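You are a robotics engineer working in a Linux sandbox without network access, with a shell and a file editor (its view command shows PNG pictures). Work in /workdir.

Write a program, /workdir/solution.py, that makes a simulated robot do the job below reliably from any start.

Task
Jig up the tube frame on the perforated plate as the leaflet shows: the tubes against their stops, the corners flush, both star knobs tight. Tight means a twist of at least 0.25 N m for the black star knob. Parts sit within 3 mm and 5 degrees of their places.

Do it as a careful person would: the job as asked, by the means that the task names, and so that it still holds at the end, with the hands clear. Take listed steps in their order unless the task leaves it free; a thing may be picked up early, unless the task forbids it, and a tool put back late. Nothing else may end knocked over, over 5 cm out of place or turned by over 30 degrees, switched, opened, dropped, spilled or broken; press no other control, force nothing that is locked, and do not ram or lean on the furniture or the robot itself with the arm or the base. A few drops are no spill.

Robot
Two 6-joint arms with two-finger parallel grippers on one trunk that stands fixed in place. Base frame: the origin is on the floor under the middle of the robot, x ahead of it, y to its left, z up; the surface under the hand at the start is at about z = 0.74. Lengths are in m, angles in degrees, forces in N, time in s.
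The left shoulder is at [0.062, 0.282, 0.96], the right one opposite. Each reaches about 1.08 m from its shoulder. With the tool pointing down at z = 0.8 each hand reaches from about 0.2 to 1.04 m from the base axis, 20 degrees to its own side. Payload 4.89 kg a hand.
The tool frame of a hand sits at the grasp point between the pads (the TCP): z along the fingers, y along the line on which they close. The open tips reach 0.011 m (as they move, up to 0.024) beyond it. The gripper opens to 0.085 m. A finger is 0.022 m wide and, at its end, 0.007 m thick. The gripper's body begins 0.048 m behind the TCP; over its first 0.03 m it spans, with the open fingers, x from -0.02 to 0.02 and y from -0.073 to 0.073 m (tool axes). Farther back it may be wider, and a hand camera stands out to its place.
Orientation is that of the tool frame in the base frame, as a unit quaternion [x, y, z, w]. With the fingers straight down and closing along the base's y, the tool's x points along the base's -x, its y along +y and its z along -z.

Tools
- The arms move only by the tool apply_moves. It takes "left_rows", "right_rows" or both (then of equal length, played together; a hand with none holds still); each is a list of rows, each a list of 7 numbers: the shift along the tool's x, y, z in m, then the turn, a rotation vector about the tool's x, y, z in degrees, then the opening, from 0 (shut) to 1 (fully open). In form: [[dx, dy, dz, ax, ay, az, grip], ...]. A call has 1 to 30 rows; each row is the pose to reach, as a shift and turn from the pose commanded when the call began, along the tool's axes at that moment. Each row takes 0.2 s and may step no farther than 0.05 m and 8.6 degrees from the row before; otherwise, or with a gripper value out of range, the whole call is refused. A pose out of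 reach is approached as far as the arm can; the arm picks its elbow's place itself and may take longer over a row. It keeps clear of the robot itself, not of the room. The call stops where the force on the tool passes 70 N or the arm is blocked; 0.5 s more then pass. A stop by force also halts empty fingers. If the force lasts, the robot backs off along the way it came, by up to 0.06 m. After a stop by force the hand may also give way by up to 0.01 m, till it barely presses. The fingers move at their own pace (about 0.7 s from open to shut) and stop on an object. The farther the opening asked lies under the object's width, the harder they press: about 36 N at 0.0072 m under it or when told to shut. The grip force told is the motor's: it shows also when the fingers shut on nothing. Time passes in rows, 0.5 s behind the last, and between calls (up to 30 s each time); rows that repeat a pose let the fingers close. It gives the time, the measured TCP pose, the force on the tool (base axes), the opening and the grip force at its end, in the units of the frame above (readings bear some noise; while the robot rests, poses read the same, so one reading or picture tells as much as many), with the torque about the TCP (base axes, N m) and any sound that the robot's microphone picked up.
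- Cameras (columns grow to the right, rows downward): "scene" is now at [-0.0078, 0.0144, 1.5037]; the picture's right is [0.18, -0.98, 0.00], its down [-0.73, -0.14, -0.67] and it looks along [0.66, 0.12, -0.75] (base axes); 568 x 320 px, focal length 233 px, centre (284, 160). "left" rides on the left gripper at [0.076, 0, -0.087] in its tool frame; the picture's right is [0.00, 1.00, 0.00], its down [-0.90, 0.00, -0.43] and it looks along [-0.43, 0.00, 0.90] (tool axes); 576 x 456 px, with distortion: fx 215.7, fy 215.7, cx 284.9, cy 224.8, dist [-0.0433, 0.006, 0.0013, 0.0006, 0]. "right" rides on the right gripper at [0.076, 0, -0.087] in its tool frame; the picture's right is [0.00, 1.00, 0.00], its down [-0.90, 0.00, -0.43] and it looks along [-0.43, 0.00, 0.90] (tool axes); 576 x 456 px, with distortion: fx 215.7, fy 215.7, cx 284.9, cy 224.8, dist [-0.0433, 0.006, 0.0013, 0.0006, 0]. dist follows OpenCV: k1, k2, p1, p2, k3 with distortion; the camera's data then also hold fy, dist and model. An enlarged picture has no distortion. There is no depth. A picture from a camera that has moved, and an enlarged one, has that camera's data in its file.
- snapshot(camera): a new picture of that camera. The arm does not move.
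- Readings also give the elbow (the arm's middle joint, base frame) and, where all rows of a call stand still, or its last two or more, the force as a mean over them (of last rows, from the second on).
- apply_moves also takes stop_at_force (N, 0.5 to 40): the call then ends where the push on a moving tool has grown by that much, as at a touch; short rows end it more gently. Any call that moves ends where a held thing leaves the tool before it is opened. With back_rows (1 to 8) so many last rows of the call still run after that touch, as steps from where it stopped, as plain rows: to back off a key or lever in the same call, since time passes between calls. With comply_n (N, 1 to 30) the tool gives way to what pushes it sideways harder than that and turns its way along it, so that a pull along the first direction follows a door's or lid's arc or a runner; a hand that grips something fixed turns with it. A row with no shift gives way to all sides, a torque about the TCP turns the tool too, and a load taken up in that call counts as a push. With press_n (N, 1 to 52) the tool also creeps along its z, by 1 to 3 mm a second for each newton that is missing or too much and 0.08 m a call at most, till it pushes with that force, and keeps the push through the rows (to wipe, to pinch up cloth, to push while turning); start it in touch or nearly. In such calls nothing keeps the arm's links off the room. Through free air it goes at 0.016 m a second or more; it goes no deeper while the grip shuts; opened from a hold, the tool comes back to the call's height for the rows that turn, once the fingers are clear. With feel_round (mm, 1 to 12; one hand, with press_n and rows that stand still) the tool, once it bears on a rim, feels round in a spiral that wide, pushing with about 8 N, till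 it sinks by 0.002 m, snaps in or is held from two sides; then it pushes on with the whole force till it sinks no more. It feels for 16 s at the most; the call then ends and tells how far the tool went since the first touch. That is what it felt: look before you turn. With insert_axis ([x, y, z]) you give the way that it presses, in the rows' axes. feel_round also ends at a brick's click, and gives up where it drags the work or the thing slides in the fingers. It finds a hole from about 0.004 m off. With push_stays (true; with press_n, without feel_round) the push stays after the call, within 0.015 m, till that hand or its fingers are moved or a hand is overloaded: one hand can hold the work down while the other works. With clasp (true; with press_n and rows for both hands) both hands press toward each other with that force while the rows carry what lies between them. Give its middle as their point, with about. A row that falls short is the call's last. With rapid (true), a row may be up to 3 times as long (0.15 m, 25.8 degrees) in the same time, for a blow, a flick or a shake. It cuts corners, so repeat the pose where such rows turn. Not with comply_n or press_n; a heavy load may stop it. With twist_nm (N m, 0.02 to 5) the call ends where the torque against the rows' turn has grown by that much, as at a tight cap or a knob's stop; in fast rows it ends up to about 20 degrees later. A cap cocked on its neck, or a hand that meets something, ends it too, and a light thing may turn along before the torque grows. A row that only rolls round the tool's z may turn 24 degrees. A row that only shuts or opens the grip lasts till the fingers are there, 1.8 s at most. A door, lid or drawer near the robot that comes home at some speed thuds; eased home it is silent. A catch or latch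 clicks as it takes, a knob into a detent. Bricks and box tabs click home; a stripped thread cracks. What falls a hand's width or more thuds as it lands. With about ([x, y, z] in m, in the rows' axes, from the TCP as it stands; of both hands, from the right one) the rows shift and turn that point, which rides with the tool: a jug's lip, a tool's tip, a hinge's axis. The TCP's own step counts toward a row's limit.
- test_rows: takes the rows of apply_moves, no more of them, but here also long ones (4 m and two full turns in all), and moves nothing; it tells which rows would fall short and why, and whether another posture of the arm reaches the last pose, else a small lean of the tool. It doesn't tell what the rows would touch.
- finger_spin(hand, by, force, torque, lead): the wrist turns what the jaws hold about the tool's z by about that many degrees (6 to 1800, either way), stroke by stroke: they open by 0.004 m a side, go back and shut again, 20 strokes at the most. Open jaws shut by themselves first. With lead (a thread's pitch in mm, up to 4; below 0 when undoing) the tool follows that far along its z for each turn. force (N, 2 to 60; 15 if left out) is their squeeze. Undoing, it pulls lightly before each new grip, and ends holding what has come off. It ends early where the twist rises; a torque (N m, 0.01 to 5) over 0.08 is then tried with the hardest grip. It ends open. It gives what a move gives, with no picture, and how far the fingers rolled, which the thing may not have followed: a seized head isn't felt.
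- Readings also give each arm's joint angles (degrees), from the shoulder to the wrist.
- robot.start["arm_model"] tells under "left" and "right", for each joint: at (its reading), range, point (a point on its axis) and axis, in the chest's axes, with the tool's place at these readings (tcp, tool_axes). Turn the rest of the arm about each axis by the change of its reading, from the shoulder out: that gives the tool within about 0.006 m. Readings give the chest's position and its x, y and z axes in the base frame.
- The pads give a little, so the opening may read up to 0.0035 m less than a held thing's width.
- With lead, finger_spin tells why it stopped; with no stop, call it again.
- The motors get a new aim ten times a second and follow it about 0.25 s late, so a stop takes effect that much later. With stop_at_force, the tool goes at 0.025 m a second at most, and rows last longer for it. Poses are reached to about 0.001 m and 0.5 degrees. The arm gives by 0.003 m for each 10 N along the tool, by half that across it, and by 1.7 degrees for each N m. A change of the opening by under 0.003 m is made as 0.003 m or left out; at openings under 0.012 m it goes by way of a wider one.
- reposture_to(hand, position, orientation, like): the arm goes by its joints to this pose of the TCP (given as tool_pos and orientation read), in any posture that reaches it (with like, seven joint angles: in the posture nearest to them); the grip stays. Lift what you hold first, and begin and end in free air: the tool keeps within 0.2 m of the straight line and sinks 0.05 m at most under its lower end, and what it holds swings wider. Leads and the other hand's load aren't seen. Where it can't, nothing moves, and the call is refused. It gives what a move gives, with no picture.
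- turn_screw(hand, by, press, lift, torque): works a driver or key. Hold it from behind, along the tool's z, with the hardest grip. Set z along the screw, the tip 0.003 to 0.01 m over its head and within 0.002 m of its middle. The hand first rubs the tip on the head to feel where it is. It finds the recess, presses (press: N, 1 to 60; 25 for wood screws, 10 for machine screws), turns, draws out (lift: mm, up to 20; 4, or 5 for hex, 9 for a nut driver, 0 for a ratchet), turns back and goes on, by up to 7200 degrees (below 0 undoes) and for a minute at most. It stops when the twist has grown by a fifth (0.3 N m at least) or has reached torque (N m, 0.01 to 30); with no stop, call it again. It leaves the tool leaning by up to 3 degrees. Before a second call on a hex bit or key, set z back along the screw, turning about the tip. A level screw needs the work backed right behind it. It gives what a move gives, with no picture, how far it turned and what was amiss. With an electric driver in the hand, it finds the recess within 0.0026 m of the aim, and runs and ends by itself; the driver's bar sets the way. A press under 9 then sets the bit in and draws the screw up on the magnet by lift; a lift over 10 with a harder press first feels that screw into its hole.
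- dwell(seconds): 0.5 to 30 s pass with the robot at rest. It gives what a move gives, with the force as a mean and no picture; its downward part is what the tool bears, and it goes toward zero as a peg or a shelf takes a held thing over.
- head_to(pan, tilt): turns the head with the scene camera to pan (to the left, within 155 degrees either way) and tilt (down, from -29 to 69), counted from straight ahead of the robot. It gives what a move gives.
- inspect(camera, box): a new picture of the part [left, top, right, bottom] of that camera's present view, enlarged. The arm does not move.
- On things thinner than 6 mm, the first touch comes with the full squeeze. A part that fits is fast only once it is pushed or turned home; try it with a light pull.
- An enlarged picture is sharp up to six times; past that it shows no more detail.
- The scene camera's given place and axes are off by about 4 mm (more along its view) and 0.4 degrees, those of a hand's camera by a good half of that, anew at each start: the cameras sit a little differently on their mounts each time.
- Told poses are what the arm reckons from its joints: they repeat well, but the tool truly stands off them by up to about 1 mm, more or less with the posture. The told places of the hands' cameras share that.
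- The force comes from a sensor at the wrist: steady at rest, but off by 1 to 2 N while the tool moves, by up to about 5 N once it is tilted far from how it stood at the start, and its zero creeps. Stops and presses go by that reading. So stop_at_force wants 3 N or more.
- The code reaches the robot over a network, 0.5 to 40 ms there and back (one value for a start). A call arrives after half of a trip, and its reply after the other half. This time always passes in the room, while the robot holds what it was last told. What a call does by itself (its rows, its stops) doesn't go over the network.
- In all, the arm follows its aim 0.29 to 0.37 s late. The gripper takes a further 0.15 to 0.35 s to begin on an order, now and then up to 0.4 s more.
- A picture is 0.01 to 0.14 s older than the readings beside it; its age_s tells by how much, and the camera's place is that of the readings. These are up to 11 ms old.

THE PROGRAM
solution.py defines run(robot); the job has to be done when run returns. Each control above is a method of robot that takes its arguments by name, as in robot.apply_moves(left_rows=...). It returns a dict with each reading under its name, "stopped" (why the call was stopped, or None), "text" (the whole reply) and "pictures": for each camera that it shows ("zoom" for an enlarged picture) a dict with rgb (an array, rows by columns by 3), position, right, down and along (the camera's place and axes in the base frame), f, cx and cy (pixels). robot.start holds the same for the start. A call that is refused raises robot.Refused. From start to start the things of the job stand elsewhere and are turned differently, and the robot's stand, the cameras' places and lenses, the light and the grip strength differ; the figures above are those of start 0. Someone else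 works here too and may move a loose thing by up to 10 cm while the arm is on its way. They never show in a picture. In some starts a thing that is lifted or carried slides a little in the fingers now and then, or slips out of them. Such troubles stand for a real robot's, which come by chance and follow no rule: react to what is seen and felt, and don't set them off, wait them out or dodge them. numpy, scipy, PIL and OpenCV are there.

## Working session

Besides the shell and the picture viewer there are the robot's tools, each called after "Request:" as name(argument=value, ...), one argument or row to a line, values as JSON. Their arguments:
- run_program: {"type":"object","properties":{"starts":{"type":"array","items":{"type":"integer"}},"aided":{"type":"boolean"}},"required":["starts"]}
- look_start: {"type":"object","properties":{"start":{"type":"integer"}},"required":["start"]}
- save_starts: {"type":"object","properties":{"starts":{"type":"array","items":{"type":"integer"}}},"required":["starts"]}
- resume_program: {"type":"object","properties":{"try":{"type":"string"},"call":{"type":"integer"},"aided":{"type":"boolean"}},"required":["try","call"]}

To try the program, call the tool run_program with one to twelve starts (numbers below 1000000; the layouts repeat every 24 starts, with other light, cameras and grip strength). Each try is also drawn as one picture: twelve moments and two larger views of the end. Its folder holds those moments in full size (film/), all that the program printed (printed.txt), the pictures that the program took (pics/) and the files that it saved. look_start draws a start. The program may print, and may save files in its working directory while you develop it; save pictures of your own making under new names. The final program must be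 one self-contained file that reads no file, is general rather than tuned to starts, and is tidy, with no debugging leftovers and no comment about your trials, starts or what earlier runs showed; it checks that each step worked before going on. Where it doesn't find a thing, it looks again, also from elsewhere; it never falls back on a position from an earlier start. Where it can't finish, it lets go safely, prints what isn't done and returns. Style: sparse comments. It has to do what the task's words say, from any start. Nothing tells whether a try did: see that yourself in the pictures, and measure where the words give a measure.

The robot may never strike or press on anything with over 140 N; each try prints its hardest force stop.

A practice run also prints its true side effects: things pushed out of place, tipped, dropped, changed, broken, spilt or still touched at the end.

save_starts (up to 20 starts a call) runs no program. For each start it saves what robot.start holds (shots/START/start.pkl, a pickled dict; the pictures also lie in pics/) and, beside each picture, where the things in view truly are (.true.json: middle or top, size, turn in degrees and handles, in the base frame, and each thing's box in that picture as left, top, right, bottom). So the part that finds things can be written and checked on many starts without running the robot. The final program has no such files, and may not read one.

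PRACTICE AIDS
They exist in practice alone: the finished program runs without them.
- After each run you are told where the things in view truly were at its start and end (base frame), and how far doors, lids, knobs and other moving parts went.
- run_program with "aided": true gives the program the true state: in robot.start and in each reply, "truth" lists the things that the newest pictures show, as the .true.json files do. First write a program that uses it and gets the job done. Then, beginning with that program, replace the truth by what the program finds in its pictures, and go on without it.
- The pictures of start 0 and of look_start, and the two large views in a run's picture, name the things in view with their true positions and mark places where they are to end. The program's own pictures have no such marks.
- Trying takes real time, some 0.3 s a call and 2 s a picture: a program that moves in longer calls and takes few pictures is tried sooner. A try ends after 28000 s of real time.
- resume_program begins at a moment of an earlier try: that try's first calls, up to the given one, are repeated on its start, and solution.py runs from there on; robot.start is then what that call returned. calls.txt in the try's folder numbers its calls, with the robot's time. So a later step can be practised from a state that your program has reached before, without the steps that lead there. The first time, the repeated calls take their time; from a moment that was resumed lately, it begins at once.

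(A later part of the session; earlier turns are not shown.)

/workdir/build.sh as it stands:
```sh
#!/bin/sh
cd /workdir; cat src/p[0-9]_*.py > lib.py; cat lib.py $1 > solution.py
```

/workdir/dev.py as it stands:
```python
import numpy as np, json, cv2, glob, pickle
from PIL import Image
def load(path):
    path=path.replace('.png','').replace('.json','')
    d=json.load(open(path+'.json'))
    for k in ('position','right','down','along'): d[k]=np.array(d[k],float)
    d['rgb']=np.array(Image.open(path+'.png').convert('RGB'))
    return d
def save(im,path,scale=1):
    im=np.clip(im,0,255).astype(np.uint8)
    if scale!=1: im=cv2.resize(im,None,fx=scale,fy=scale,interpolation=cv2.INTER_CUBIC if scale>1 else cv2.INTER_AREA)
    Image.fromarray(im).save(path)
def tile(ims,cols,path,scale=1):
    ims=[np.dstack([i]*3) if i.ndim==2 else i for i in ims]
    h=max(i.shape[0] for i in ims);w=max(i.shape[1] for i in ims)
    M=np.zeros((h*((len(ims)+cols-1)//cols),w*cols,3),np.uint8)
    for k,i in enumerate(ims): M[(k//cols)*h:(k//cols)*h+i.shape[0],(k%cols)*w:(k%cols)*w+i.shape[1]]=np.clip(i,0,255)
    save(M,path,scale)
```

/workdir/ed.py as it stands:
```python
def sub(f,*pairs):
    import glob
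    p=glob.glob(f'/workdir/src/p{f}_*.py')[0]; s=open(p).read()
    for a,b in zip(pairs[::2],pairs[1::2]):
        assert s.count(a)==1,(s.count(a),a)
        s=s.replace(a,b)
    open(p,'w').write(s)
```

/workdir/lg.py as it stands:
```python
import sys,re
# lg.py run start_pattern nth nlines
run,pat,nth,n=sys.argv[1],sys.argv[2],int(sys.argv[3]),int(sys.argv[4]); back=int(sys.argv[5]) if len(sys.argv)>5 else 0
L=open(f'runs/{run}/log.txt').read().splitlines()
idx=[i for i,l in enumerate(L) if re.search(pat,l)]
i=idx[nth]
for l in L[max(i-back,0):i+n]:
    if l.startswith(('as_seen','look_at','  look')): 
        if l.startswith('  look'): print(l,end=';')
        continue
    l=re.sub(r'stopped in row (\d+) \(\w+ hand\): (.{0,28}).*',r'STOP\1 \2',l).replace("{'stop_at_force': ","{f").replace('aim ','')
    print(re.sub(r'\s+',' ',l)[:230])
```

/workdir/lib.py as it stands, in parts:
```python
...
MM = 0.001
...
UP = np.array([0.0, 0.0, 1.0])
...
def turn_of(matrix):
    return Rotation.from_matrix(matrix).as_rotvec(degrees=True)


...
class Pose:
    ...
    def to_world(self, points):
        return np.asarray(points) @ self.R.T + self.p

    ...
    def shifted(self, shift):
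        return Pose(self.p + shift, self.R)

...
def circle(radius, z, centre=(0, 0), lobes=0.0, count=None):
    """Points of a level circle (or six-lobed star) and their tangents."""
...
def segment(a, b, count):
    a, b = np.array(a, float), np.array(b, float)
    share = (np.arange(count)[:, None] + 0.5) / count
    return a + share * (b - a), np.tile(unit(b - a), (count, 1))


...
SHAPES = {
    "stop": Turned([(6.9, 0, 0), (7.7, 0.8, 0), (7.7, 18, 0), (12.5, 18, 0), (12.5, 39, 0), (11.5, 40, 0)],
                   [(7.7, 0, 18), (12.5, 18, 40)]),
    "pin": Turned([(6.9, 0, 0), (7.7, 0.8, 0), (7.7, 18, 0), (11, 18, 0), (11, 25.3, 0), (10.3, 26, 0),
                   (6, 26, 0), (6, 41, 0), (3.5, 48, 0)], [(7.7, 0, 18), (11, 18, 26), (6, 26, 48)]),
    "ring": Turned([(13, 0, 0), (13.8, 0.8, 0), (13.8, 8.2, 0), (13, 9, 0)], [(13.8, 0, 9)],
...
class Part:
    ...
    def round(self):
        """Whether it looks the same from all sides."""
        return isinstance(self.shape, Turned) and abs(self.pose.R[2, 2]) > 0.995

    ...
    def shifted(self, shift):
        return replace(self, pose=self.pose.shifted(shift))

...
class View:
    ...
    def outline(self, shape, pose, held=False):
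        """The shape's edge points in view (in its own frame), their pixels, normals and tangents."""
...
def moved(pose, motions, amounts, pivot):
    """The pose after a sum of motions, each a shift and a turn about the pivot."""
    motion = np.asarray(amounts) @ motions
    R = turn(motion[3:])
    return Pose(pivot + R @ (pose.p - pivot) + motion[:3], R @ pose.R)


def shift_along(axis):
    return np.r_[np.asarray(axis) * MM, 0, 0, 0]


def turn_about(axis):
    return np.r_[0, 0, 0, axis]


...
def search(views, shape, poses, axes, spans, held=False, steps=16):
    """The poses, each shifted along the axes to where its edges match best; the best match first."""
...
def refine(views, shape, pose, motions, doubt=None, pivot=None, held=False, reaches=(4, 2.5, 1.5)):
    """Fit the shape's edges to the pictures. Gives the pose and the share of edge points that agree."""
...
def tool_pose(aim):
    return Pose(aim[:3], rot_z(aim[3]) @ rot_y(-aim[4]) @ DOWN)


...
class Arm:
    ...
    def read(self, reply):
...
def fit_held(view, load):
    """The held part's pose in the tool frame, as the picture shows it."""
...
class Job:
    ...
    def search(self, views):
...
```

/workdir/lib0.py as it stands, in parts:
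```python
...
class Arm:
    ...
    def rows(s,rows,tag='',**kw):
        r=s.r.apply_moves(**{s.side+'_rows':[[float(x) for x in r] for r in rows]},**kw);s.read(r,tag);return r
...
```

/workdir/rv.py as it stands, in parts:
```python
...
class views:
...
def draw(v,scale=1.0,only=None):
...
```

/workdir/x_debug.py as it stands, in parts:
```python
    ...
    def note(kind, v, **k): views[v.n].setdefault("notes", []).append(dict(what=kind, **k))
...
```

```bash
cd /workdir && cat rv.py && python rv.py 024_start49 56 59 60 62 && grep -h "held" runs/024_*/log.txt | grep -v "left the" | awk '{gsub(/[\[\]]/," "); print}' | python -c "
import sys,re
for l in sys.stdin:
    m=re.match(r'\s*held (.*?) d (.*) turn (.*)',l)
    if not m: continue
    d=[float(x) for x in m[2].split()]; t=[float(x) for x in m[3].split()]
    if abs(d[0])>1.5 or abs(d[2])>1.5 or abs(t[1])>1.5: print(m[1],d,t)
"
```

```text
"""views of a run"""
import pickle,sys
from lib import *
from dev import *
from ds import overlay
POSES=("told","camera","tool")
class views:
    def __init__(self,run):
        self.D=pickle.load(open(f'runs/{run}/views.pkl','rb'))
        self.F=sorted(glob.glob(f'runs/{run}/pics/*_zoom.png'),key=lambda f:int(f.split('/')[-1].split('_')[0]))
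        self.wood={k:View(load(f'runs/{run}/pics/000_{k}')).wood for k in ('left','right')}
    def __len__(self): return len(self.D)
    def __getitem__(self,i):
        if isinstance(i,slice): return [self[k] for k in range(*i.indices(len(self)))]
        d=self.D[i]
        if d.get('light'):
            R=d['told'][1]
            pic=dict(rgb=np.array(Image.open(self.F[i]).convert('RGB')),position=d['told'][0],right=R[:,0],down=R[:,1],along=R[:,2],f=d['f'],cx=d['centre'][0],cy=d['centre'][1])
            v=View(pic,d['mount'] and Pose(*d['mount']),Pose(*d['tool']),d['opening'],self.wood[d['side']]); v.n=i
        else:
            v=View.__new__(View)
            for k,x in d['state'].items(): setattr(v,k,Pose(*x) if k in POSES and x is not None else x)
            v.rgb=v.rgb.astype(np.float32); v.free=v.free.astype(np.float32)
            v.frame=np.zeros_like(v.free); v.frame[2:-2,2:-2]=1
            v.tensors={};v.colours={}
        v.notes=d.get('notes',[]);v.side=d['side'];v.t=d['t'];v.truth=d.get('truth')
        return v
def part(p): return p and Part(p[0],Pose(p[1],p[2]),p[3])
def bench_of(e):
    s=e['bench']; b=Bench(Pose(*s['plate'])); b.rack=part(s['rack']); b.leaflet=part(s['leaflet']); b.bare=s['bare']; b.corners=s.get('corners',(b.plate.p[:2]+[-.2,-.65],b.plate.p[:2]+[.45,.65]))
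    b.loose=[part(p) for p in s['loose']]; b.placed=[part(p) for p in s['placed']]; b.misses=list(s['misses']); return b
def events(run): return pickle.load(open(f'runs/{run}/events.pkl','rb'))
def draw(v,scale=1.0,only=None):
    im=np.ascontiguousarray(np.clip(v.rgb*(0.8+.2*v.free[...,None]),0,255).astype(np.uint8))
    im=cv2.resize(im,None,fx=scale,fy=scale,interpolation=cv2.INTER_CUBIC)
    for n in v.notes:
        if only and n['what'] not in only: continue
        for key,col in (('before',(255,255,0)),('pose',(0,255,0))):
            if n.get(key) is None or (n['what']=='target'): continue
            p=Pose(*n[key]); held=n['what']=='held'
            if held: p=v.tool@p
            _,uv,_,_=v.outline(SHAPES[n['part']],p,held)
            for q in uv: cv2.circle(im,(int(round(q[0]*scale-.5)),int(round(q[1]*scale-.5))),1 if key=='pose' else 0,col,-1)
    cv2.putText(im,f"#{v.n}",(4,16),0,0.6,(255,0,255),2)
    return im
if __name__=="__main__":
    V=views(sys.argv[1]); ids=[int(a) for a in sys.argv[2:]]
    ims=[draw(V[i]) for i in ids]; print([i.shape for i in ims])
    tile(ims,2,'v/a.png')
[(454, 576, 3), (454, 576, 3), (454, 576, 3), (454, 576, 3)]
short tube [-4.47, 0.12, 7.48] [-0.0, -0.8, -0.0]
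bar [3.61, 0.55, -3.53] [-0.0, 0.4, -0.2]
bar [-4.11, 0.35, 4.49] [0.1, 0.6, 0.4]
bar [-0.76, 0.21, 1.51] [-0.0, 0.4, -0.0]
stop [-0.77, -0.78, 2.74] [0.0, -0.3, 0.0]
stop [-0.74, 0.63, 3.16] [-0.0, 2.8, -0.0]
bar [-0.74, 0.59, 5.98] [-0.0, 0.8, 0.2]
long tube [-2.18, -0.49, 6.99] [0.1, -3.1, 0.3]
cross plate [0.09, 0.01, 2.41] [0.0, 2.8, 0.0]
```

View /workdir/v/a.png

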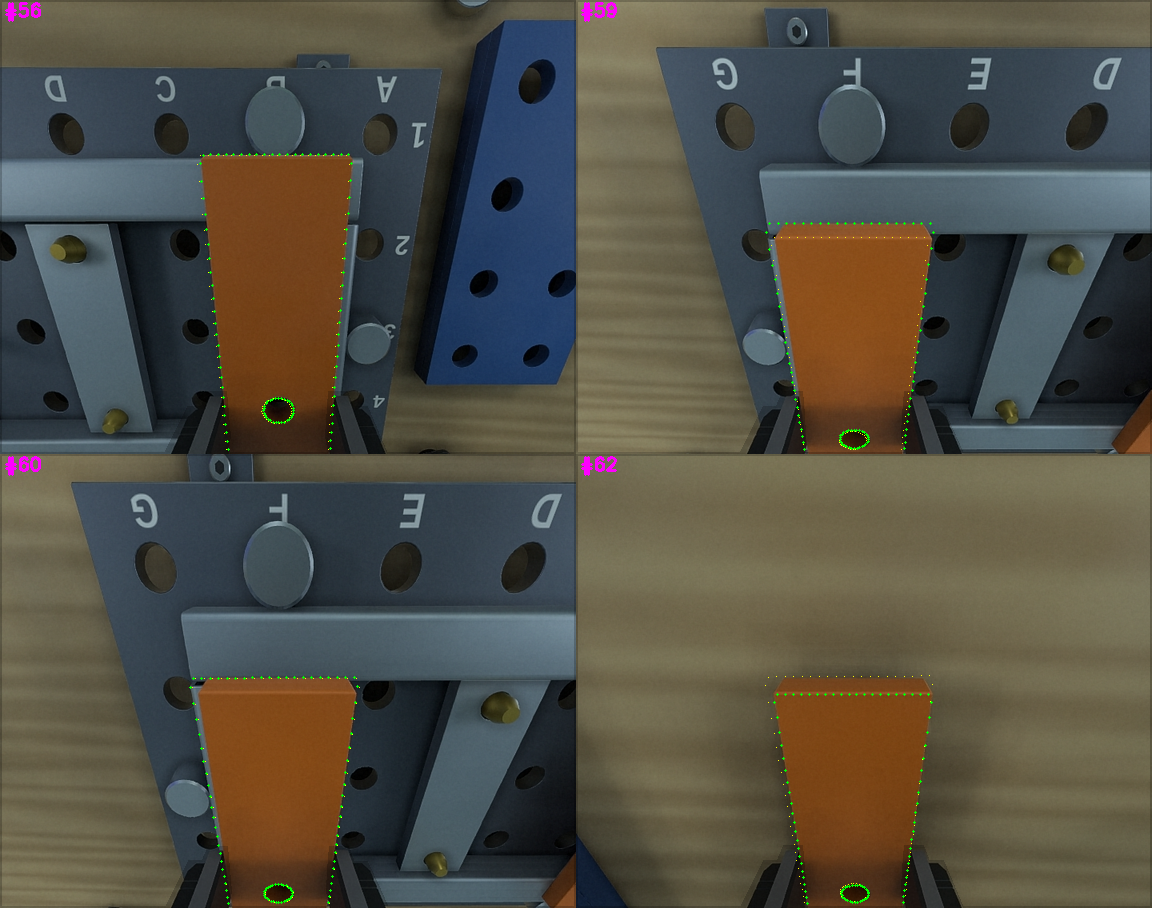

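```bash
cd /workdir && cat > t_held.py <<'E'
"""held fits against the height at which the part seated"""
import re,sys,glob
from rv import *
def cases(run):
    L=open(f'runs/{run}/log.txt').read().splitlines(); V=views(run)
    for i,l in enumerate(L):
        m=re.match(r'  look #(\d+)',l)
        if m and i+1<len(L) and L[i+1].startswith('   held'):
            z=None
            for k in L[i+2:i+30]:
                if k.startswith(('check','step_toward',' !','look_again')) or k.startswith('  look'): break
                a=re.match(r"  t\S+ \w n1  aim \[(.*?)\]\s*\[(.*?)\]",k)
                if a: z=[float(x) for x in (a[1]+' '+a[2]).split()]; break
            yield V,int(m[1]),z
if __name__=="__main__":
  n=0; rows=[]
  for run in sys.argv[1:]:
    for V,i,aim in cases(run):
        d=V.D[i]; note=[x for x in d['notes'] if x['what']=='held'][0]; tg=[x for x in d['notes'] if x['what']=='target']
        v=V[i]; load=Part(note['part'],Pose(*note['before']))
        new=fit_held(v,load); old=Pose(*note['pose']); n+=1
        f=lambda p:((v.tool@p).p-(v.tool@load.pose).p)*1e3
        true=None
        if aim and tg:
            true=(Pose(*tg[0]['pose']).p-(tool_pose(np.array(aim))@load.pose).p)*1e3
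        if max(abs(f(new)).max(),abs(f(old)).max())>1.6 or (true is not None and abs(true[2])>1.6):
            print(run,i,note['part'],'old',f(old).round(1),'new',f(new).round(1),turn_of(new.R@load.pose.R.T).round(1),'true',None if true is None else true.round(1))
        if true is not None: rows.append(np.r_[f(old)-true,f(new)-true])
  print(n,np.sqrt((np.array(rows)**2).mean(0)).round(2))
E
python t_held.py 024_start{48,49,50,51,52,53}; ls runs | tail -40 | tr '\n' ' '
```

```text
024_start49 47 short tube old [ 4.5  0.2 -7.5] new [ 4.5  0.2 -7.5] [-0.  -0.8 -0. ] true [ 0.6 -1.4 -4.3]
024_start49 59 bar old [-4.3  0.6  2.7] new [-4.3  0.6  2.7] [-0.   0.4 -0.2] true None
024_start49 62 bar old [ 4.9  0.4 -3.6] new [ 4.9  0.4 -3.6] [0.1 0.6 0.4] true None
024_start51 32 stop old [ 1.2 -1.6 -2.2] new [ 1.2 -1.6 -2.2] [ 0.  -0.3  0. ] true [ 0.2 -1.1 -1.9]
024_start51 68 short tube old [-0.9 -0.3  0. ] new [-0.9 -0.3  0. ] [-0.  -0.  -0.1] true [-0.7 -3.3  2.2]
024_start51 111 knob old [-1.8 -0.6 -0. ] new [-1.8 -0.6 -0. ] [-1.1  0.  -4.9] true [-1.5 -0.8 -1.5]
024_start52 44 stop old [-0.2  0.8 -0. ] new [-0.2  0.8 -0. ] [-0. -0. -0.] true [-0.7  1.  -1.9]
024_start52 49 stop old [ 2.5  1.4 -1.7] new [ 2.5  1.4 -1.7] [-0.   2.8 -0. ] true None
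024_start52 60 long tube old [ 0.3 -0.2 -0. ] new [ 0.3 -0.2 -0. ] [-0.  -0.   0.2] true [-0.5 -0.2 -1.6]
024_start52 80 bar old [ 0.7  0.6 -6. ] new [ 0.7  0.6 -6. ] [-0.   0.8  0.2] true [ 0.1  0.4 -4.9]
024_start53 41 long tube old [-0.5 -4.9 -5.4] new [-0.5 -4.9 -5.4] [ 0.1 -3.1  0.3] true [-1.1 -0.9 -6.8]
024_start53 57 cross plate old [-0.1 -0.  -2.4] new [-0.1 -0.  -2.4] [0.  2.8 0. ] true [ 0.8 -0.1 -2.5]
124 [0.7  0.6  0.53 0.7  0.6  0.53]
016_start7 016_start8 016_start9 017_start0 017_start4 017_start5 018_start0 019_start0 020_start0 020_start1 020_start4 020_start5 020_start7 021_start0 021_start1 021_start10 021_start11 021_start2 021_start3 021_start4 021_start5 021_start6 021_start7 021_start8 021_start9 022_start5 023_start24 023_start25 023_start26 023_start28 023_start29 023_start30 023_start31 023_start34 024_start48 024_start49 024_start50 024_start51 024_start52 024_start53 
```

```bash
cd /workdir && python - <<'E'
from rv import *
ims=[]
for run,i in (('49',47),('51',68),('52',49),('52',80),('53',41),('53',57)):
    ims.append(draw(views('024_start'+run)[i]))
tile(ims,3,'v/a.png')
E
python lg.py 024_start51 "look #68" 0 16 3; python lg.py 024_start49 "look #47" 0 12 3;  python lg.py 024_start53 "look #41" 0 14 3
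```

```text
 t449.9 r n5 [ 0.8427 -0.4502 0.8921] [ 3. -0.1] w24.8 F[-0.4 -0.5 -2.1] T[ 0.07 0. -0.03] 
 t452.6 r n10 [ 0.7122 -0.1747 0.8924] [ 0.5 -0.2] w24.8 F[ 0. -0.9 -1.2] T[ 0.14 0.05 -0.02] 
 t453.9 r n3 [ 0.7132 -0.175 0.8868] [0.5 0.2] w24.8 F[-0.6 -0.6 -1.3] T[ 0.1 -0.02 -0.03] 
  look #68; held short tube d [ 0.93 -0.33 -0. ] turn [-0. -0. -0.1]
 -> as_seen <short tube [ 0.7441 -0.1745 0.7945] b0.3 t0 m0.00>
 t455.3 r n3 [ 0.7122 -0.1749 0.8875] [-0.1 -0.5] w24.8 F[-0.3 -0.6 -1.2] T[ 0.11 0.01 -0.02] 
insert [ 0.7129 -0.173 0.8188 0.2045 -0.3465]
 t460.0 r n20 {f8} [ 0.7129 -0.1725 0.818 ] [ 0.5 -0.3] w24.8 F[-1.3 -0.5 -1. ] T[ 0.09 -0.09 -0.01] 
 -> insert True
 t461.7 r n5 {f5} [ 0.7129 -0.1752 0.8187] [ 0.5 -0.1] w24.8 F[-1.2 3.2 -1.2] T[ 0.08 -0.04 0.07] 
insert [ 0.7129 -0.1752 0.8128 0.4585 -0.115 ]
 t463.0 r n4 {f8} [ 0.713 -0.1754 0.8168] [ 0.5 -0.3] w24.8 F[-0.1 0.4 0.1] T[ 0.07 0.1 -0.02] STOP4 the force on the tool change
 t476.5 r n3 {'press_n': 10, 'feel_round': 4, 'insert_axis': [-0.006007843796061304, 0.001975948625335742, 0.9999800005199866]} [ 0.7138 -0.1733 0.8117] [ 3.2 -2.3] w24.8 F[-1.7 -1.2 0.2] T[ 0.18 -0.07 -0.05] STOP3 it sank and bea
 ["right joints allow a turn about the tool's z of: [160.0, -180.0]", 'the right tool went since the first touch: [0.0007, 0.0021, -0.0051]', 'STOP3 it sank and bears again, or 
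 t477.9 r n2 {f8} [ 0.7137 -0.1735 0.8117] [ 3.2 -2.3] w24.8 F[-0.3 -0.9 -0.7] T[ 0.11 -0.1 -0.03] STOP2 the force on the tool change
 -> insert True
 t479.2 r n1 [ 0.7138 -0.1735 0.8117] [ 3.2 -2.3] w35.6 F[-0.7 -0.6 -0.1] T[ 0.08 -0.1 -0.03] 
 t373.0 r n5 [ 0.67 -0.3991 0.8925] [-5. -0.1] w25.1 F[ 0.6 -0.2 -1.8] T[-0.01 0.15 -0.02] 
 t376.6 r n15 [0.7604 0.076 0.8941] [0.2 0.3] w25.1 F[ 0.3 -0.2 -1.1] T[0.02 0.12 0.03] 
 t377.8 r n3 [0.7625 0.0756 0.8861] [0.3 0.1] w25.1 F[ 0.2 -0.1 -1.4] T[-0.03 0.08 0.02] 
  look #47; held short tube d [-4.47 0.12 7.48] turn [-0. -0.8 -0. ]
 -> as_seen <short tube [0.7946 0.0758 0.7945] b0.2 t0 m0.00>
 t379.1 r n3 [0.7591 0.0756 0.8859] [-0.2 -1.1] w25.1 F[ 0. -0.1 -1.8] T[ 0. 0.05 -0.02] 
insert [ 0.759 0.0739 0.8263 -0.1062 -0.6839]
 t382.9 r n17 {f8} [0.7588 0.074 0.8368] [-0.2 -0.7] w25.1 F[ 0.7 -0.1 1.4] T[0.01 0.16 0.01] STOP16 the force on the tool change
 t388.4 r n3 {'press_n': 10, 'feel_round': 4, 'insert_axis': [-0.011999520019199236, 2.3999040038398468e-05, 0.9999280028798851]} [0.7619 0.0733 0.8123] [0.2 0.2] w24.8 F[-0.4 -0.7 1.1] T[ 0.02 -0.01 -0.01] STOP3 it sank and bears
 ["right joints allow a turn about the tool's z of: [150.0, -200.0]", 'the right tool went since the first touch: [0.003, -0.0007, -0.0244]', 'STOP3 it sank and bears again, or 
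 t390.0 r n5 {f8} [0.7618 0.0734 0.8259] [0.2 0.1] w24.8 F[ 0.9 -0.1 -1.7] T[-0.02 0.18 -0.02] 
 -> insert True
 t391.6 r n5 {f5} [0.7622 0.0762 0.8259] [-0. 0.2] w24.8 F[ 0.6 -3. -0.6] T[-0.05 0.08 -0.1 ] 
 t277.9 l n5 [ 0.8256 -0.162 0.9028] [-0.5 23.8] w25.3 F[ 0.2 1. -3.7] T[-0.09 0.25 -0.06] 
 t281.3 l n13 [0.8707 0.1551 0.9027] [-90.1 23.7] w25.3 F[-0.5 -1.1 -2.9] T[ 0.38 -0.08 -0.02] 
 t283.0 l n5 [0.8706 0.1547 0.8579] [-90.1 24.6] w25.3 F[-0.2 0.1 -2.9] T[ 0.25 -0.04 -0.02] 
  look #41; held long tube d [-2.18 -0.49 6.99] turn [ 0.1 -3.1 0.3]
 -> as_seen <long tube [0.8701 0.0997 0.7945] b89.4 t0 m0.00>
 t284.6 l n4 [0.8713 0.1575 0.8574] [-90.7 20.7] w25.3 F[-0.1 -0.5 -3.1] T[ 0.31 -0.04 -0.03] 
insert [ 0.8686 0.1578 0.8362 -90.3433 20.8645]
 t287.0 l n8 {f8} [0.8686 0.1583 0.8367] [-90.2 20.9] w25.3 F[-0.2 -0.1 -2.9] T[ 0.27 -0.03 -0.02] 
 -> insert True
 t288.9 l n6 {f5} [0.8727 0.1583 0.8365] [-90.6 21.2] w24.9 F[-1.5 -0.2 -2.6] T[ 0.19 0.04 -0.29] 
insert [ 0.8727 0.1583 0.8242 -90.5673 21.1919]
 t290.4 l n6 {f8} [0.8726 0.158 0.8326] [-90.3 20.9] w24.9 F[-3.9 -0.4 -0.8] T[ 0.32 0.09 -0.17] STOP5 the force on the tool change
 t294.4 l n3 {'press_n': 10, 'feel_round': 4, 'insert_axis': [0.3560254545272767, 0.00201356708307715, 0.9344740880710648]} [0.8702 0.1577 0.8152] [-89.7 26.3] w24.9 F[-0.6 -0.3 0. ] T[ 0.52 0. -0.14] STOP3 it sank and bears again
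 ["left joints allow a turn about the tool's z of: [80.0, -260.0]", 'the left tool went since the first touch: [-0.0021, -0.0004, -0.0171]', 'STOP3 it sank and bears again, or 
 t295.8 l n3 {f8} [0.871 0.1573 0.82 ] [-89.6 26.2] w24.9 F[-1.1 -0.5 -3.8] T[ 0.32 0. -0.2 ] 
```

View /workdir/v/a.png

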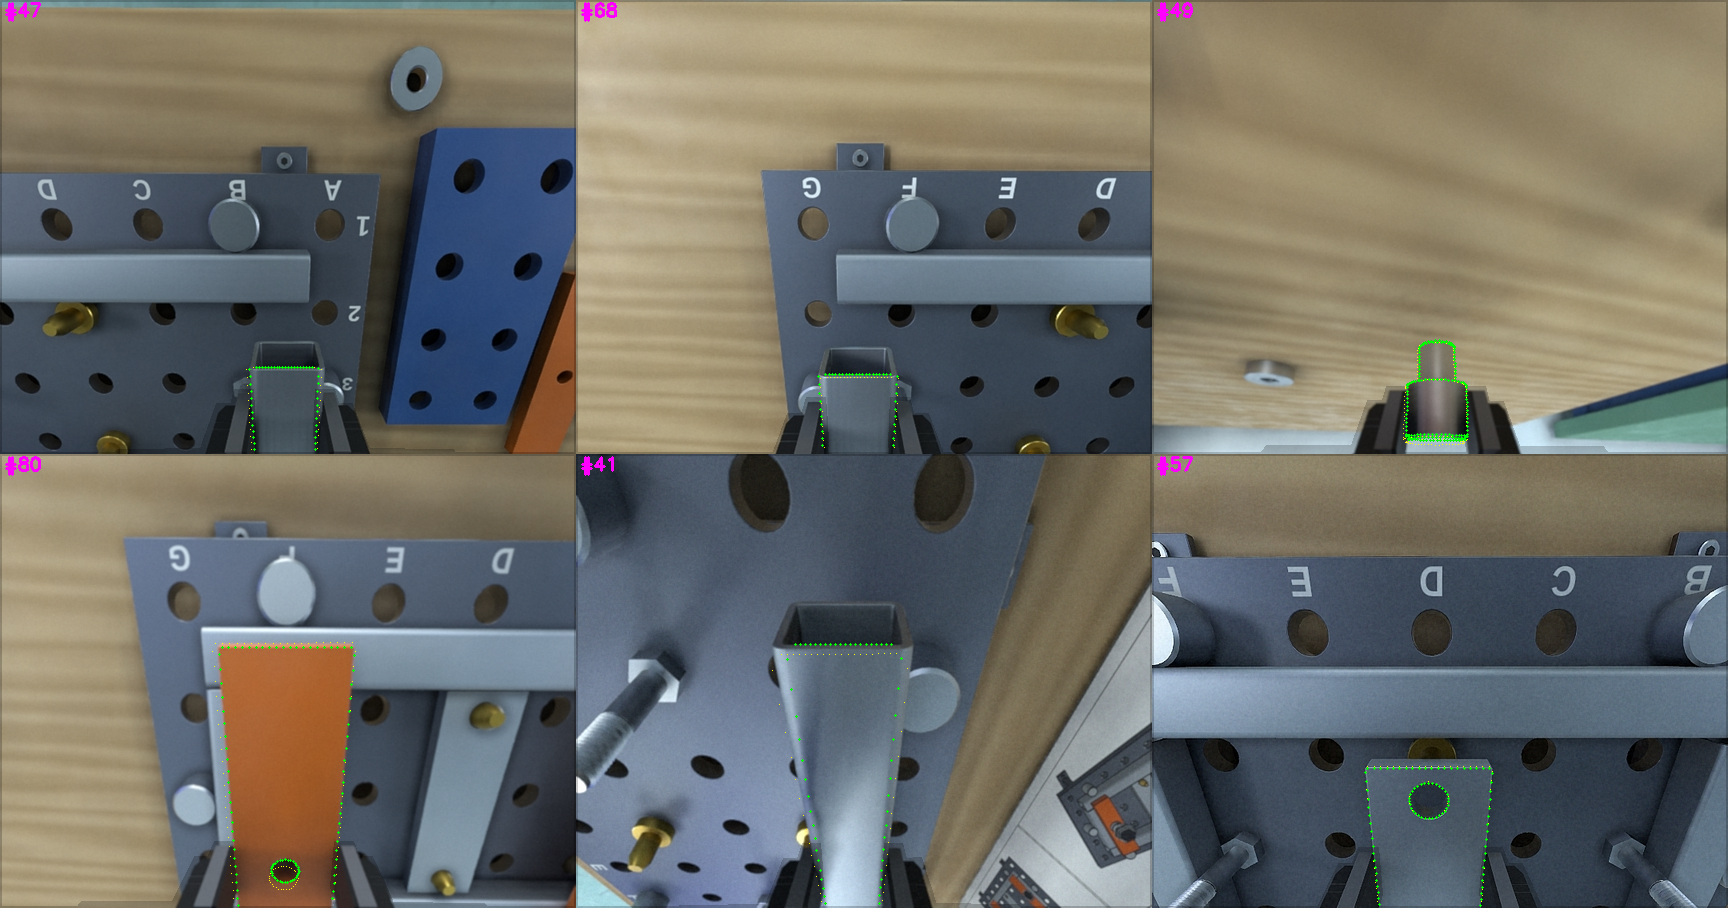

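```bash
cd /workdir && cat ed.py && cat > t_held2.py <<'E'
import re,sys,glob,pickle
from rv import *
import lib
from t_held import cases
import os
# cache held views
def load_all():
    out=[]
    for run in sys.argv[1:]:
        for V,i,aim in cases(run):
            d=V.D[i]; note=[x for x in d['notes'] if x['what']=='held'][0]; tg=[x for x in d['notes'] if x['what']=='target']
            yield run,V,i,aim,note,tg
def hyps(view,load):
    tool, shape = view.tool, load.shape
    pose, pivot = tool @ load.pose, tool.to_world(UP * 0.015)
    across = tool.R[:, 1]
    along = np.cross(across, UP)
    motions = np.array([shift_along(along), shift_along(across), turn_about(UP), shift_along(UP), turn_about(across)])
    doubt = [3, 1, 20 if load.kind == "knob" else 0.5, 3, 5]
    out=[refine([view], shape, pose, motions[:3], doubt[:3], pivot, held=True, reaches=(5, 3, 2, 1.5))]
    poses = [moved(pose, motions[4:], [pitch], pivot) for pitch in (0, -2, 2, -5, 5, -9, 9, -14, 14, -20, 20)]
    ends_show = (abs(view.outline(shape, pose, held=True)[3][:, 0]) < 0.7).sum() >= 10
    for span in (1.5,10):
        slid = search([view], shape, [p.shifted(-5*MM*UP) for p in poses], (along, UP), (span * MM * ends_show, 7 * MM), held=True,steps=12)[0]
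        out.append(refine([view], shape, slid, motions, doubt, pivot, held=True))
    return [(a,((p.p-pose.p)@np.array([along,across,UP]).T*1e3).round(1),round(turn_of(p.R@pose.R.T)@across,1)) for p,a in out]
for run,V,i,aim,note,tg in load_all():
    v=V[i]; load=Part(note['part'],Pose(*note['before']))
    H=hyps(v,load); true=None
    if aim and tg: true=((Pose(*tg[0]['pose']).p-(tool_pose(np.array(aim))@load.pose).p)*1e3).round(1)
    if max(H[1][0],H[2][0])>H[0][0]+.07 or H[0][0]<.45:
        print(run[4:],i,note['part'],' | '.join(f"{a:.2f} {d} {p}" for a,d,p in H),'true',true)
E
python - <<'E'
from ed import sub
sub(1,'''        curves = [segment((s * a, -b, h), (s * a, b, h), 20) for s in (-1, 1)]
        for s in (-1, 1):
''','''        curves = [segment((s * a, -b, h), (s * a, b, h), 20) for s in (-1, 1)]
        for s in (-1, 1):
            if s * eye[0] > a + 0.1 * eye[2]:
                curves.append(segment((s * a, -b, 0), (s * a, b, 0), 20))
                curves += [segment((s * a, y, r), (s * a, y, h - r), int(h / 0.002)) for y in (-b - r, b + r)]
''')
E
sh build.sh; python t_held2.py 024_start{48,49,50,51,52,53}
```

```text
def sub(f,*pairs):
    import glob
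    p=glob.glob(f'/workdir/src/p{f}_*.py')[0]; s=open(p).read()
    for a,b in zip(pairs[::2],pairs[1::2]):
        assert s.count(a)==1,(s.count(a),a)
        s=s.replace(a,b)
    open(p,'w').write(s)
start48 56 bar 0.79 [0.2 0.2 0. ] 0.0 | 0.94 [ 0.1  0.2 -0.6] 0.8 | 0.94 [ 0.1  0.2 -0.5] 0.8 true [ 0.1  0.1 -0.5]
start48 65 ring 0.68 [0.4 0.3 0. ] 0.0 | 0.77 [-1.   0.2  2. ] -0.2 | 0.78 [-1.   0.2  2.2] -0.3 true [ 0.5 -0.2 -0. ]
start49 41 long tube 0.72 [-0.   0.7  0. ] -0.0 | 0.84 [ 0.1 -0.3 -7.5] -0.1 | 0.84 [ 0.1 -0.3 -7.5] -0.1 true [-0.9 -0.3 -0.2]
start49 44 long tube 0.85 [0.1 0.3 0. ] -0.0 | 0.94 [-0.4  0.2 -1.8] 0.3 | 0.94 [-0.4  0.2 -1.8] 0.3 true [-0.3 -0.2 -0.2]
start49 47 short tube 0.44 [-0.  -0.7 -0. ] 0.0 | 0.54 [1.7 0.2 5.9] -18.9 | 0.88 [ 4.6  0.2 -9.7] 0.2 true [ 0.6 -1.4 -4.3]
start49 50 short tube 0.66 [ 0.   0.7 -0. ] -0.0 | 0.46 [ 1.6 -0.1  7.1] -19.9 | 0.77 [ 4.  -0.1 -8.1] 0.1 true [-0.3  1.   0.1]
start49 60 bar 0.47 [-0.2 -0.3 -0. ] 0.0 | 0.48 [ 1.3  0.2 -0.9] -2.3 | 0.89 [ 3.9  0.  -3.1] -0.2 true None
start49 61 bar 0.48 [-0.2  0.2 -0. ] 0.0 | 0.48 [-0.3  0.2  0.2] 0.2 | 0.79 [ 2.8  0.4 -2.1] 2.2 true None
start49 62 bar 0.55 [0.4 0.2 0. ] 0.0 | 0.50 [ 1.8  0.4 -0.7] -2.2 | 0.71 [ 3.7  0.4 -3.4] 2.2 true None
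start50 23 stop 0.47 [ 0.3 -0.6  0. ] -0.0 | 0.54 [ 1.1 -0.6 -0.7] -1.4 | 0.41 [23.  -0.4 -5.8] -24.8 true [-0.6 -0.5 -0.3]
start50 35 pin 0.42 [-0.4 -0.3  0. ] -0.0 | 0.44 [12.  -0.6 -5.4] -14.4 | 0.42 [-2.5 -0.5 -8.9] 13.8 true [-0.6 -0.5 -0.1]
start50 59 pin 0.42 [ 0.1 -0.1 -0. ] 0.0 | 0.44 [ 1.2  0.1 -3.1] 1.4 | 0.44 [ 1.2  0.1 -3.1] 1.4 true [-0.1  0.4 -0.1]
start50 66 long tube 0.69 [0.1 0.2 0. ] -0.0 | 0.81 [-0.4  0.2 -1.2] -0.2 | 0.81 [-0.4  0.2 -1.3] -0.2 true [-0.4  0.4 -0.5]
start50 69 short tube 0.59 [0.2 0.6 0. ] 0.0 | 0.62 [ 2.1 -0.1  6.7] -18.6 | 0.79 [ 5.1 -0.2 -5.1] -3.5 true [-0.8  0.8  0. ]
start50 72 short tube 0.56 [ 0.3  0.4 -0. ] -0.0 | 0.91 [1.4 0.3 1.3] -1.8 | 0.58 [  9.1   0.5 -13.4] -2.2 true [-0.2  0.8 -0. ]
start50 78 bar 0.75 [-0.6 -0.1  0. ] -0.0 | 0.88 [-1.1  0.1 -0.4] 3.1 | 0.88 [-1.1  0.1 -0.4] 3.1 true [-0.6  0.1 -0.3]
start51 32 stop 0.42 [-0.5 -0.7  0. ] 0.0 | 0.76 [ 1.8 -0.8 -2.2] -0.3 | 0.76 [ 1.9 -0.8 -2.2] -0.3 true [ 0.2 -1.1 -1.9]
start51 35 pin 0.45 [ 0.5 -0.8 -0. ] -0.0 | 0.40 [-3.1 -0.6 -4.1] 0.6 | 0.27 [-4.1  0.2 -0.2] -10.8 true [-0.7 -0.8  0.1]
start51 45 long tube 0.78 [-0.4  0.6  0. ] 0.0 | 0.91 [-0.5  0.7  1.5] -1.6 | 0.91 [-0.5  0.7  1.5] -1.6 true [-0.3 -0.9 -0.1]
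start51 68 short tube 0.73 [ 0.1 -0.3  0. ] -0.0 | 0.75 [ 0.5 -0.3  0.9] -1.9 | 0.82 [  4.2   0.5 -10. ] 0.1 true [-0.7 -3.3  2.2]
start51 71 short tube 0.66 [0.2 0.4 0. ] 0.0 | 0.75 [ 0.8  0.7 -1.7] -4.5 | 0.80 [ 0.8  0.7 -1.7] -4.5 true None
start51 82 bar 0.70 [ 0.1 -0.5 -0. ] -0.0 | 0.92 [-0.4 -0.5  0.5] -1.4 | 0.92 [-0.4 -0.5  0.4] -1.5 true [-0.2 -1.1 -0.3]
start51 111 knob 0.32 [-1.3 -1.4 -0. ] 0.0 | 0.39 [7.4 0.6 1.2] -20.5 | 0.29 [13.2 -0.2 -8.8] -16.7 true [-1.5 -0.8 -1.5]
start52 47 stop 0.48 [0.4 0.  0. ] 0.0 | 0.60 [ 0.6 -0.1 -0.4] 2.2 | 0.60 [ 0.7 -0.  -0.4] 2.2 true None
start52 49 stop 0.45 [-0.4  0.4  0. ] 0.0 | 0.60 [ 1.4  0.4 -0.8] -0.4 | 0.74 [ 2.8  0.7 -2.1] 5.0 true None
start52 54 pin 0.40 [-0.4  0.5 -0. ] -0.0 | 0.39 [ 1.4 -0.4 -4.6] 2.0 | 0.39 [ -1.7  -0.1 -12. ] 14.1 true [-0.6  0.2 -0. ]
start52 60 long tube 0.84 [-0.2 -0.3 -0. ] -0.0 | 0.97 [-0.4  0.1 -2.6] 2.1 | 0.97 [-0.4  0.1 -2.6] 2.1 true [-0.5 -0.2 -1.6]
start52 65 long tube 0.75 [ 0.7 -0.  -0. ] 0.0 | 0.94 [ 0.3  0.  -0.8] -0.3 | 0.94 [ 0.3  0.  -0.8] -0.3 true [0.  0.6 0.1]
start52 77 bar 0.80 [ 0.1  0.1 -0. ] -0.0 | 0.93 [ 1.3 -0.1 -1.2] 0.1 | 0.93 [ 1.3 -0.1 -1.2] -0.0 true [-0.5  0.3 -0. ]
start52 80 bar 0.32 [ 0.3 -0.6  0. ] 0.0 | 0.92 [ 0.7  0.6 -6. ] 0.7 | 0.92 [ 0.7  0.6 -6. ] 0.7 true [ 0.1  0.4 -4.9]
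start52 83 ring 0.53 [ 0.2 -0.2  0. ] -0.0 | 0.63 [-2.   0.1  3.6] -0.5 | 0.63 [-2.   0.1  3.6] -0.5 true [ 0.3 -0.9 -0.1]
start52 86 ring 0.60 [ 0.1 -0.1 -0. ] -0.0 | 0.68 [-1.5 -0.3  2.4] 0.1 | 0.68 [-1.5 -0.3  2.4] 0.1 true [-0.  -0.1  0.4]
start53 26 stop 0.55 [ 0.3 -0.6 -0. ] -0.0 | 0.62 [ 0.8 -0.7 -0.6] -0.5 | 0.41 [ 5.7  0.  -8. ] -0.4 true [-0.7 -0.2 -0.1]
start53 63 bar 0.68 [ 0.5 -0.3 -0. ] -0.0 | 0.89 [ 1.  -0.2 -0.8] 0.1 | 0.89 [ 1.  -0.2 -0.8] 0.1 true [ 0.4  0.1 -0.1]
start53 66 ring 0.66 [ 0.  -0.4 -0. ] 0.0 | 0.76 [-1.2 -0.5  2.3] -1.1 | 0.76 [-1.  -0.5  2. ] -1.3 true [ 0.5 -0.4 -0. ]
start53 76 knob 0.49 [ 0.2 -0.3 -0. ] -0.0 | 0.57 [ 0.7 -0.2  0.3] -1.8 | 0.58 [ 0.9 -0.2  0.4] -2.2 true [-1.2  0.1 -0. ]
```

```bash
cd /workdir && python - <<'E'
from rv import *
ims=[]
for run,i in (('49',47),('49',41),('50',69),('51',68),('53',41),('49',50)):
    V=views('024_start'+run); v=V[i]; n=[x for x in v.notes if x['what']=='held'][0]
    p=v.tool@Pose(*n['before']); sh=SHAPES[n['part']]
    _,uv,_,_=v.outline(sh,p,True)
    c=np.array([uv[:,0].mean(),min(uv[:,1].min()+45,454-70)]).astype(int); s=4
    x0,y0=c[0]-70,max(c[1]-70,0)
    im=cv2.resize(np.clip(v.rgb[y0:y0+140,x0:x0+140]*1.3,0,255).astype(np.uint8),None,fx=s,fy=s,interpolation=cv2.INTER_CUBIC)
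    for q in (uv-[x0,y0])*s: cv2.circle(im,(int(q[0]),int(q[1])),1,(0,255,0),-1)
    ims.append(im)
tile(ims,3,'v/a.png')
E
```

```text
(no output)
```

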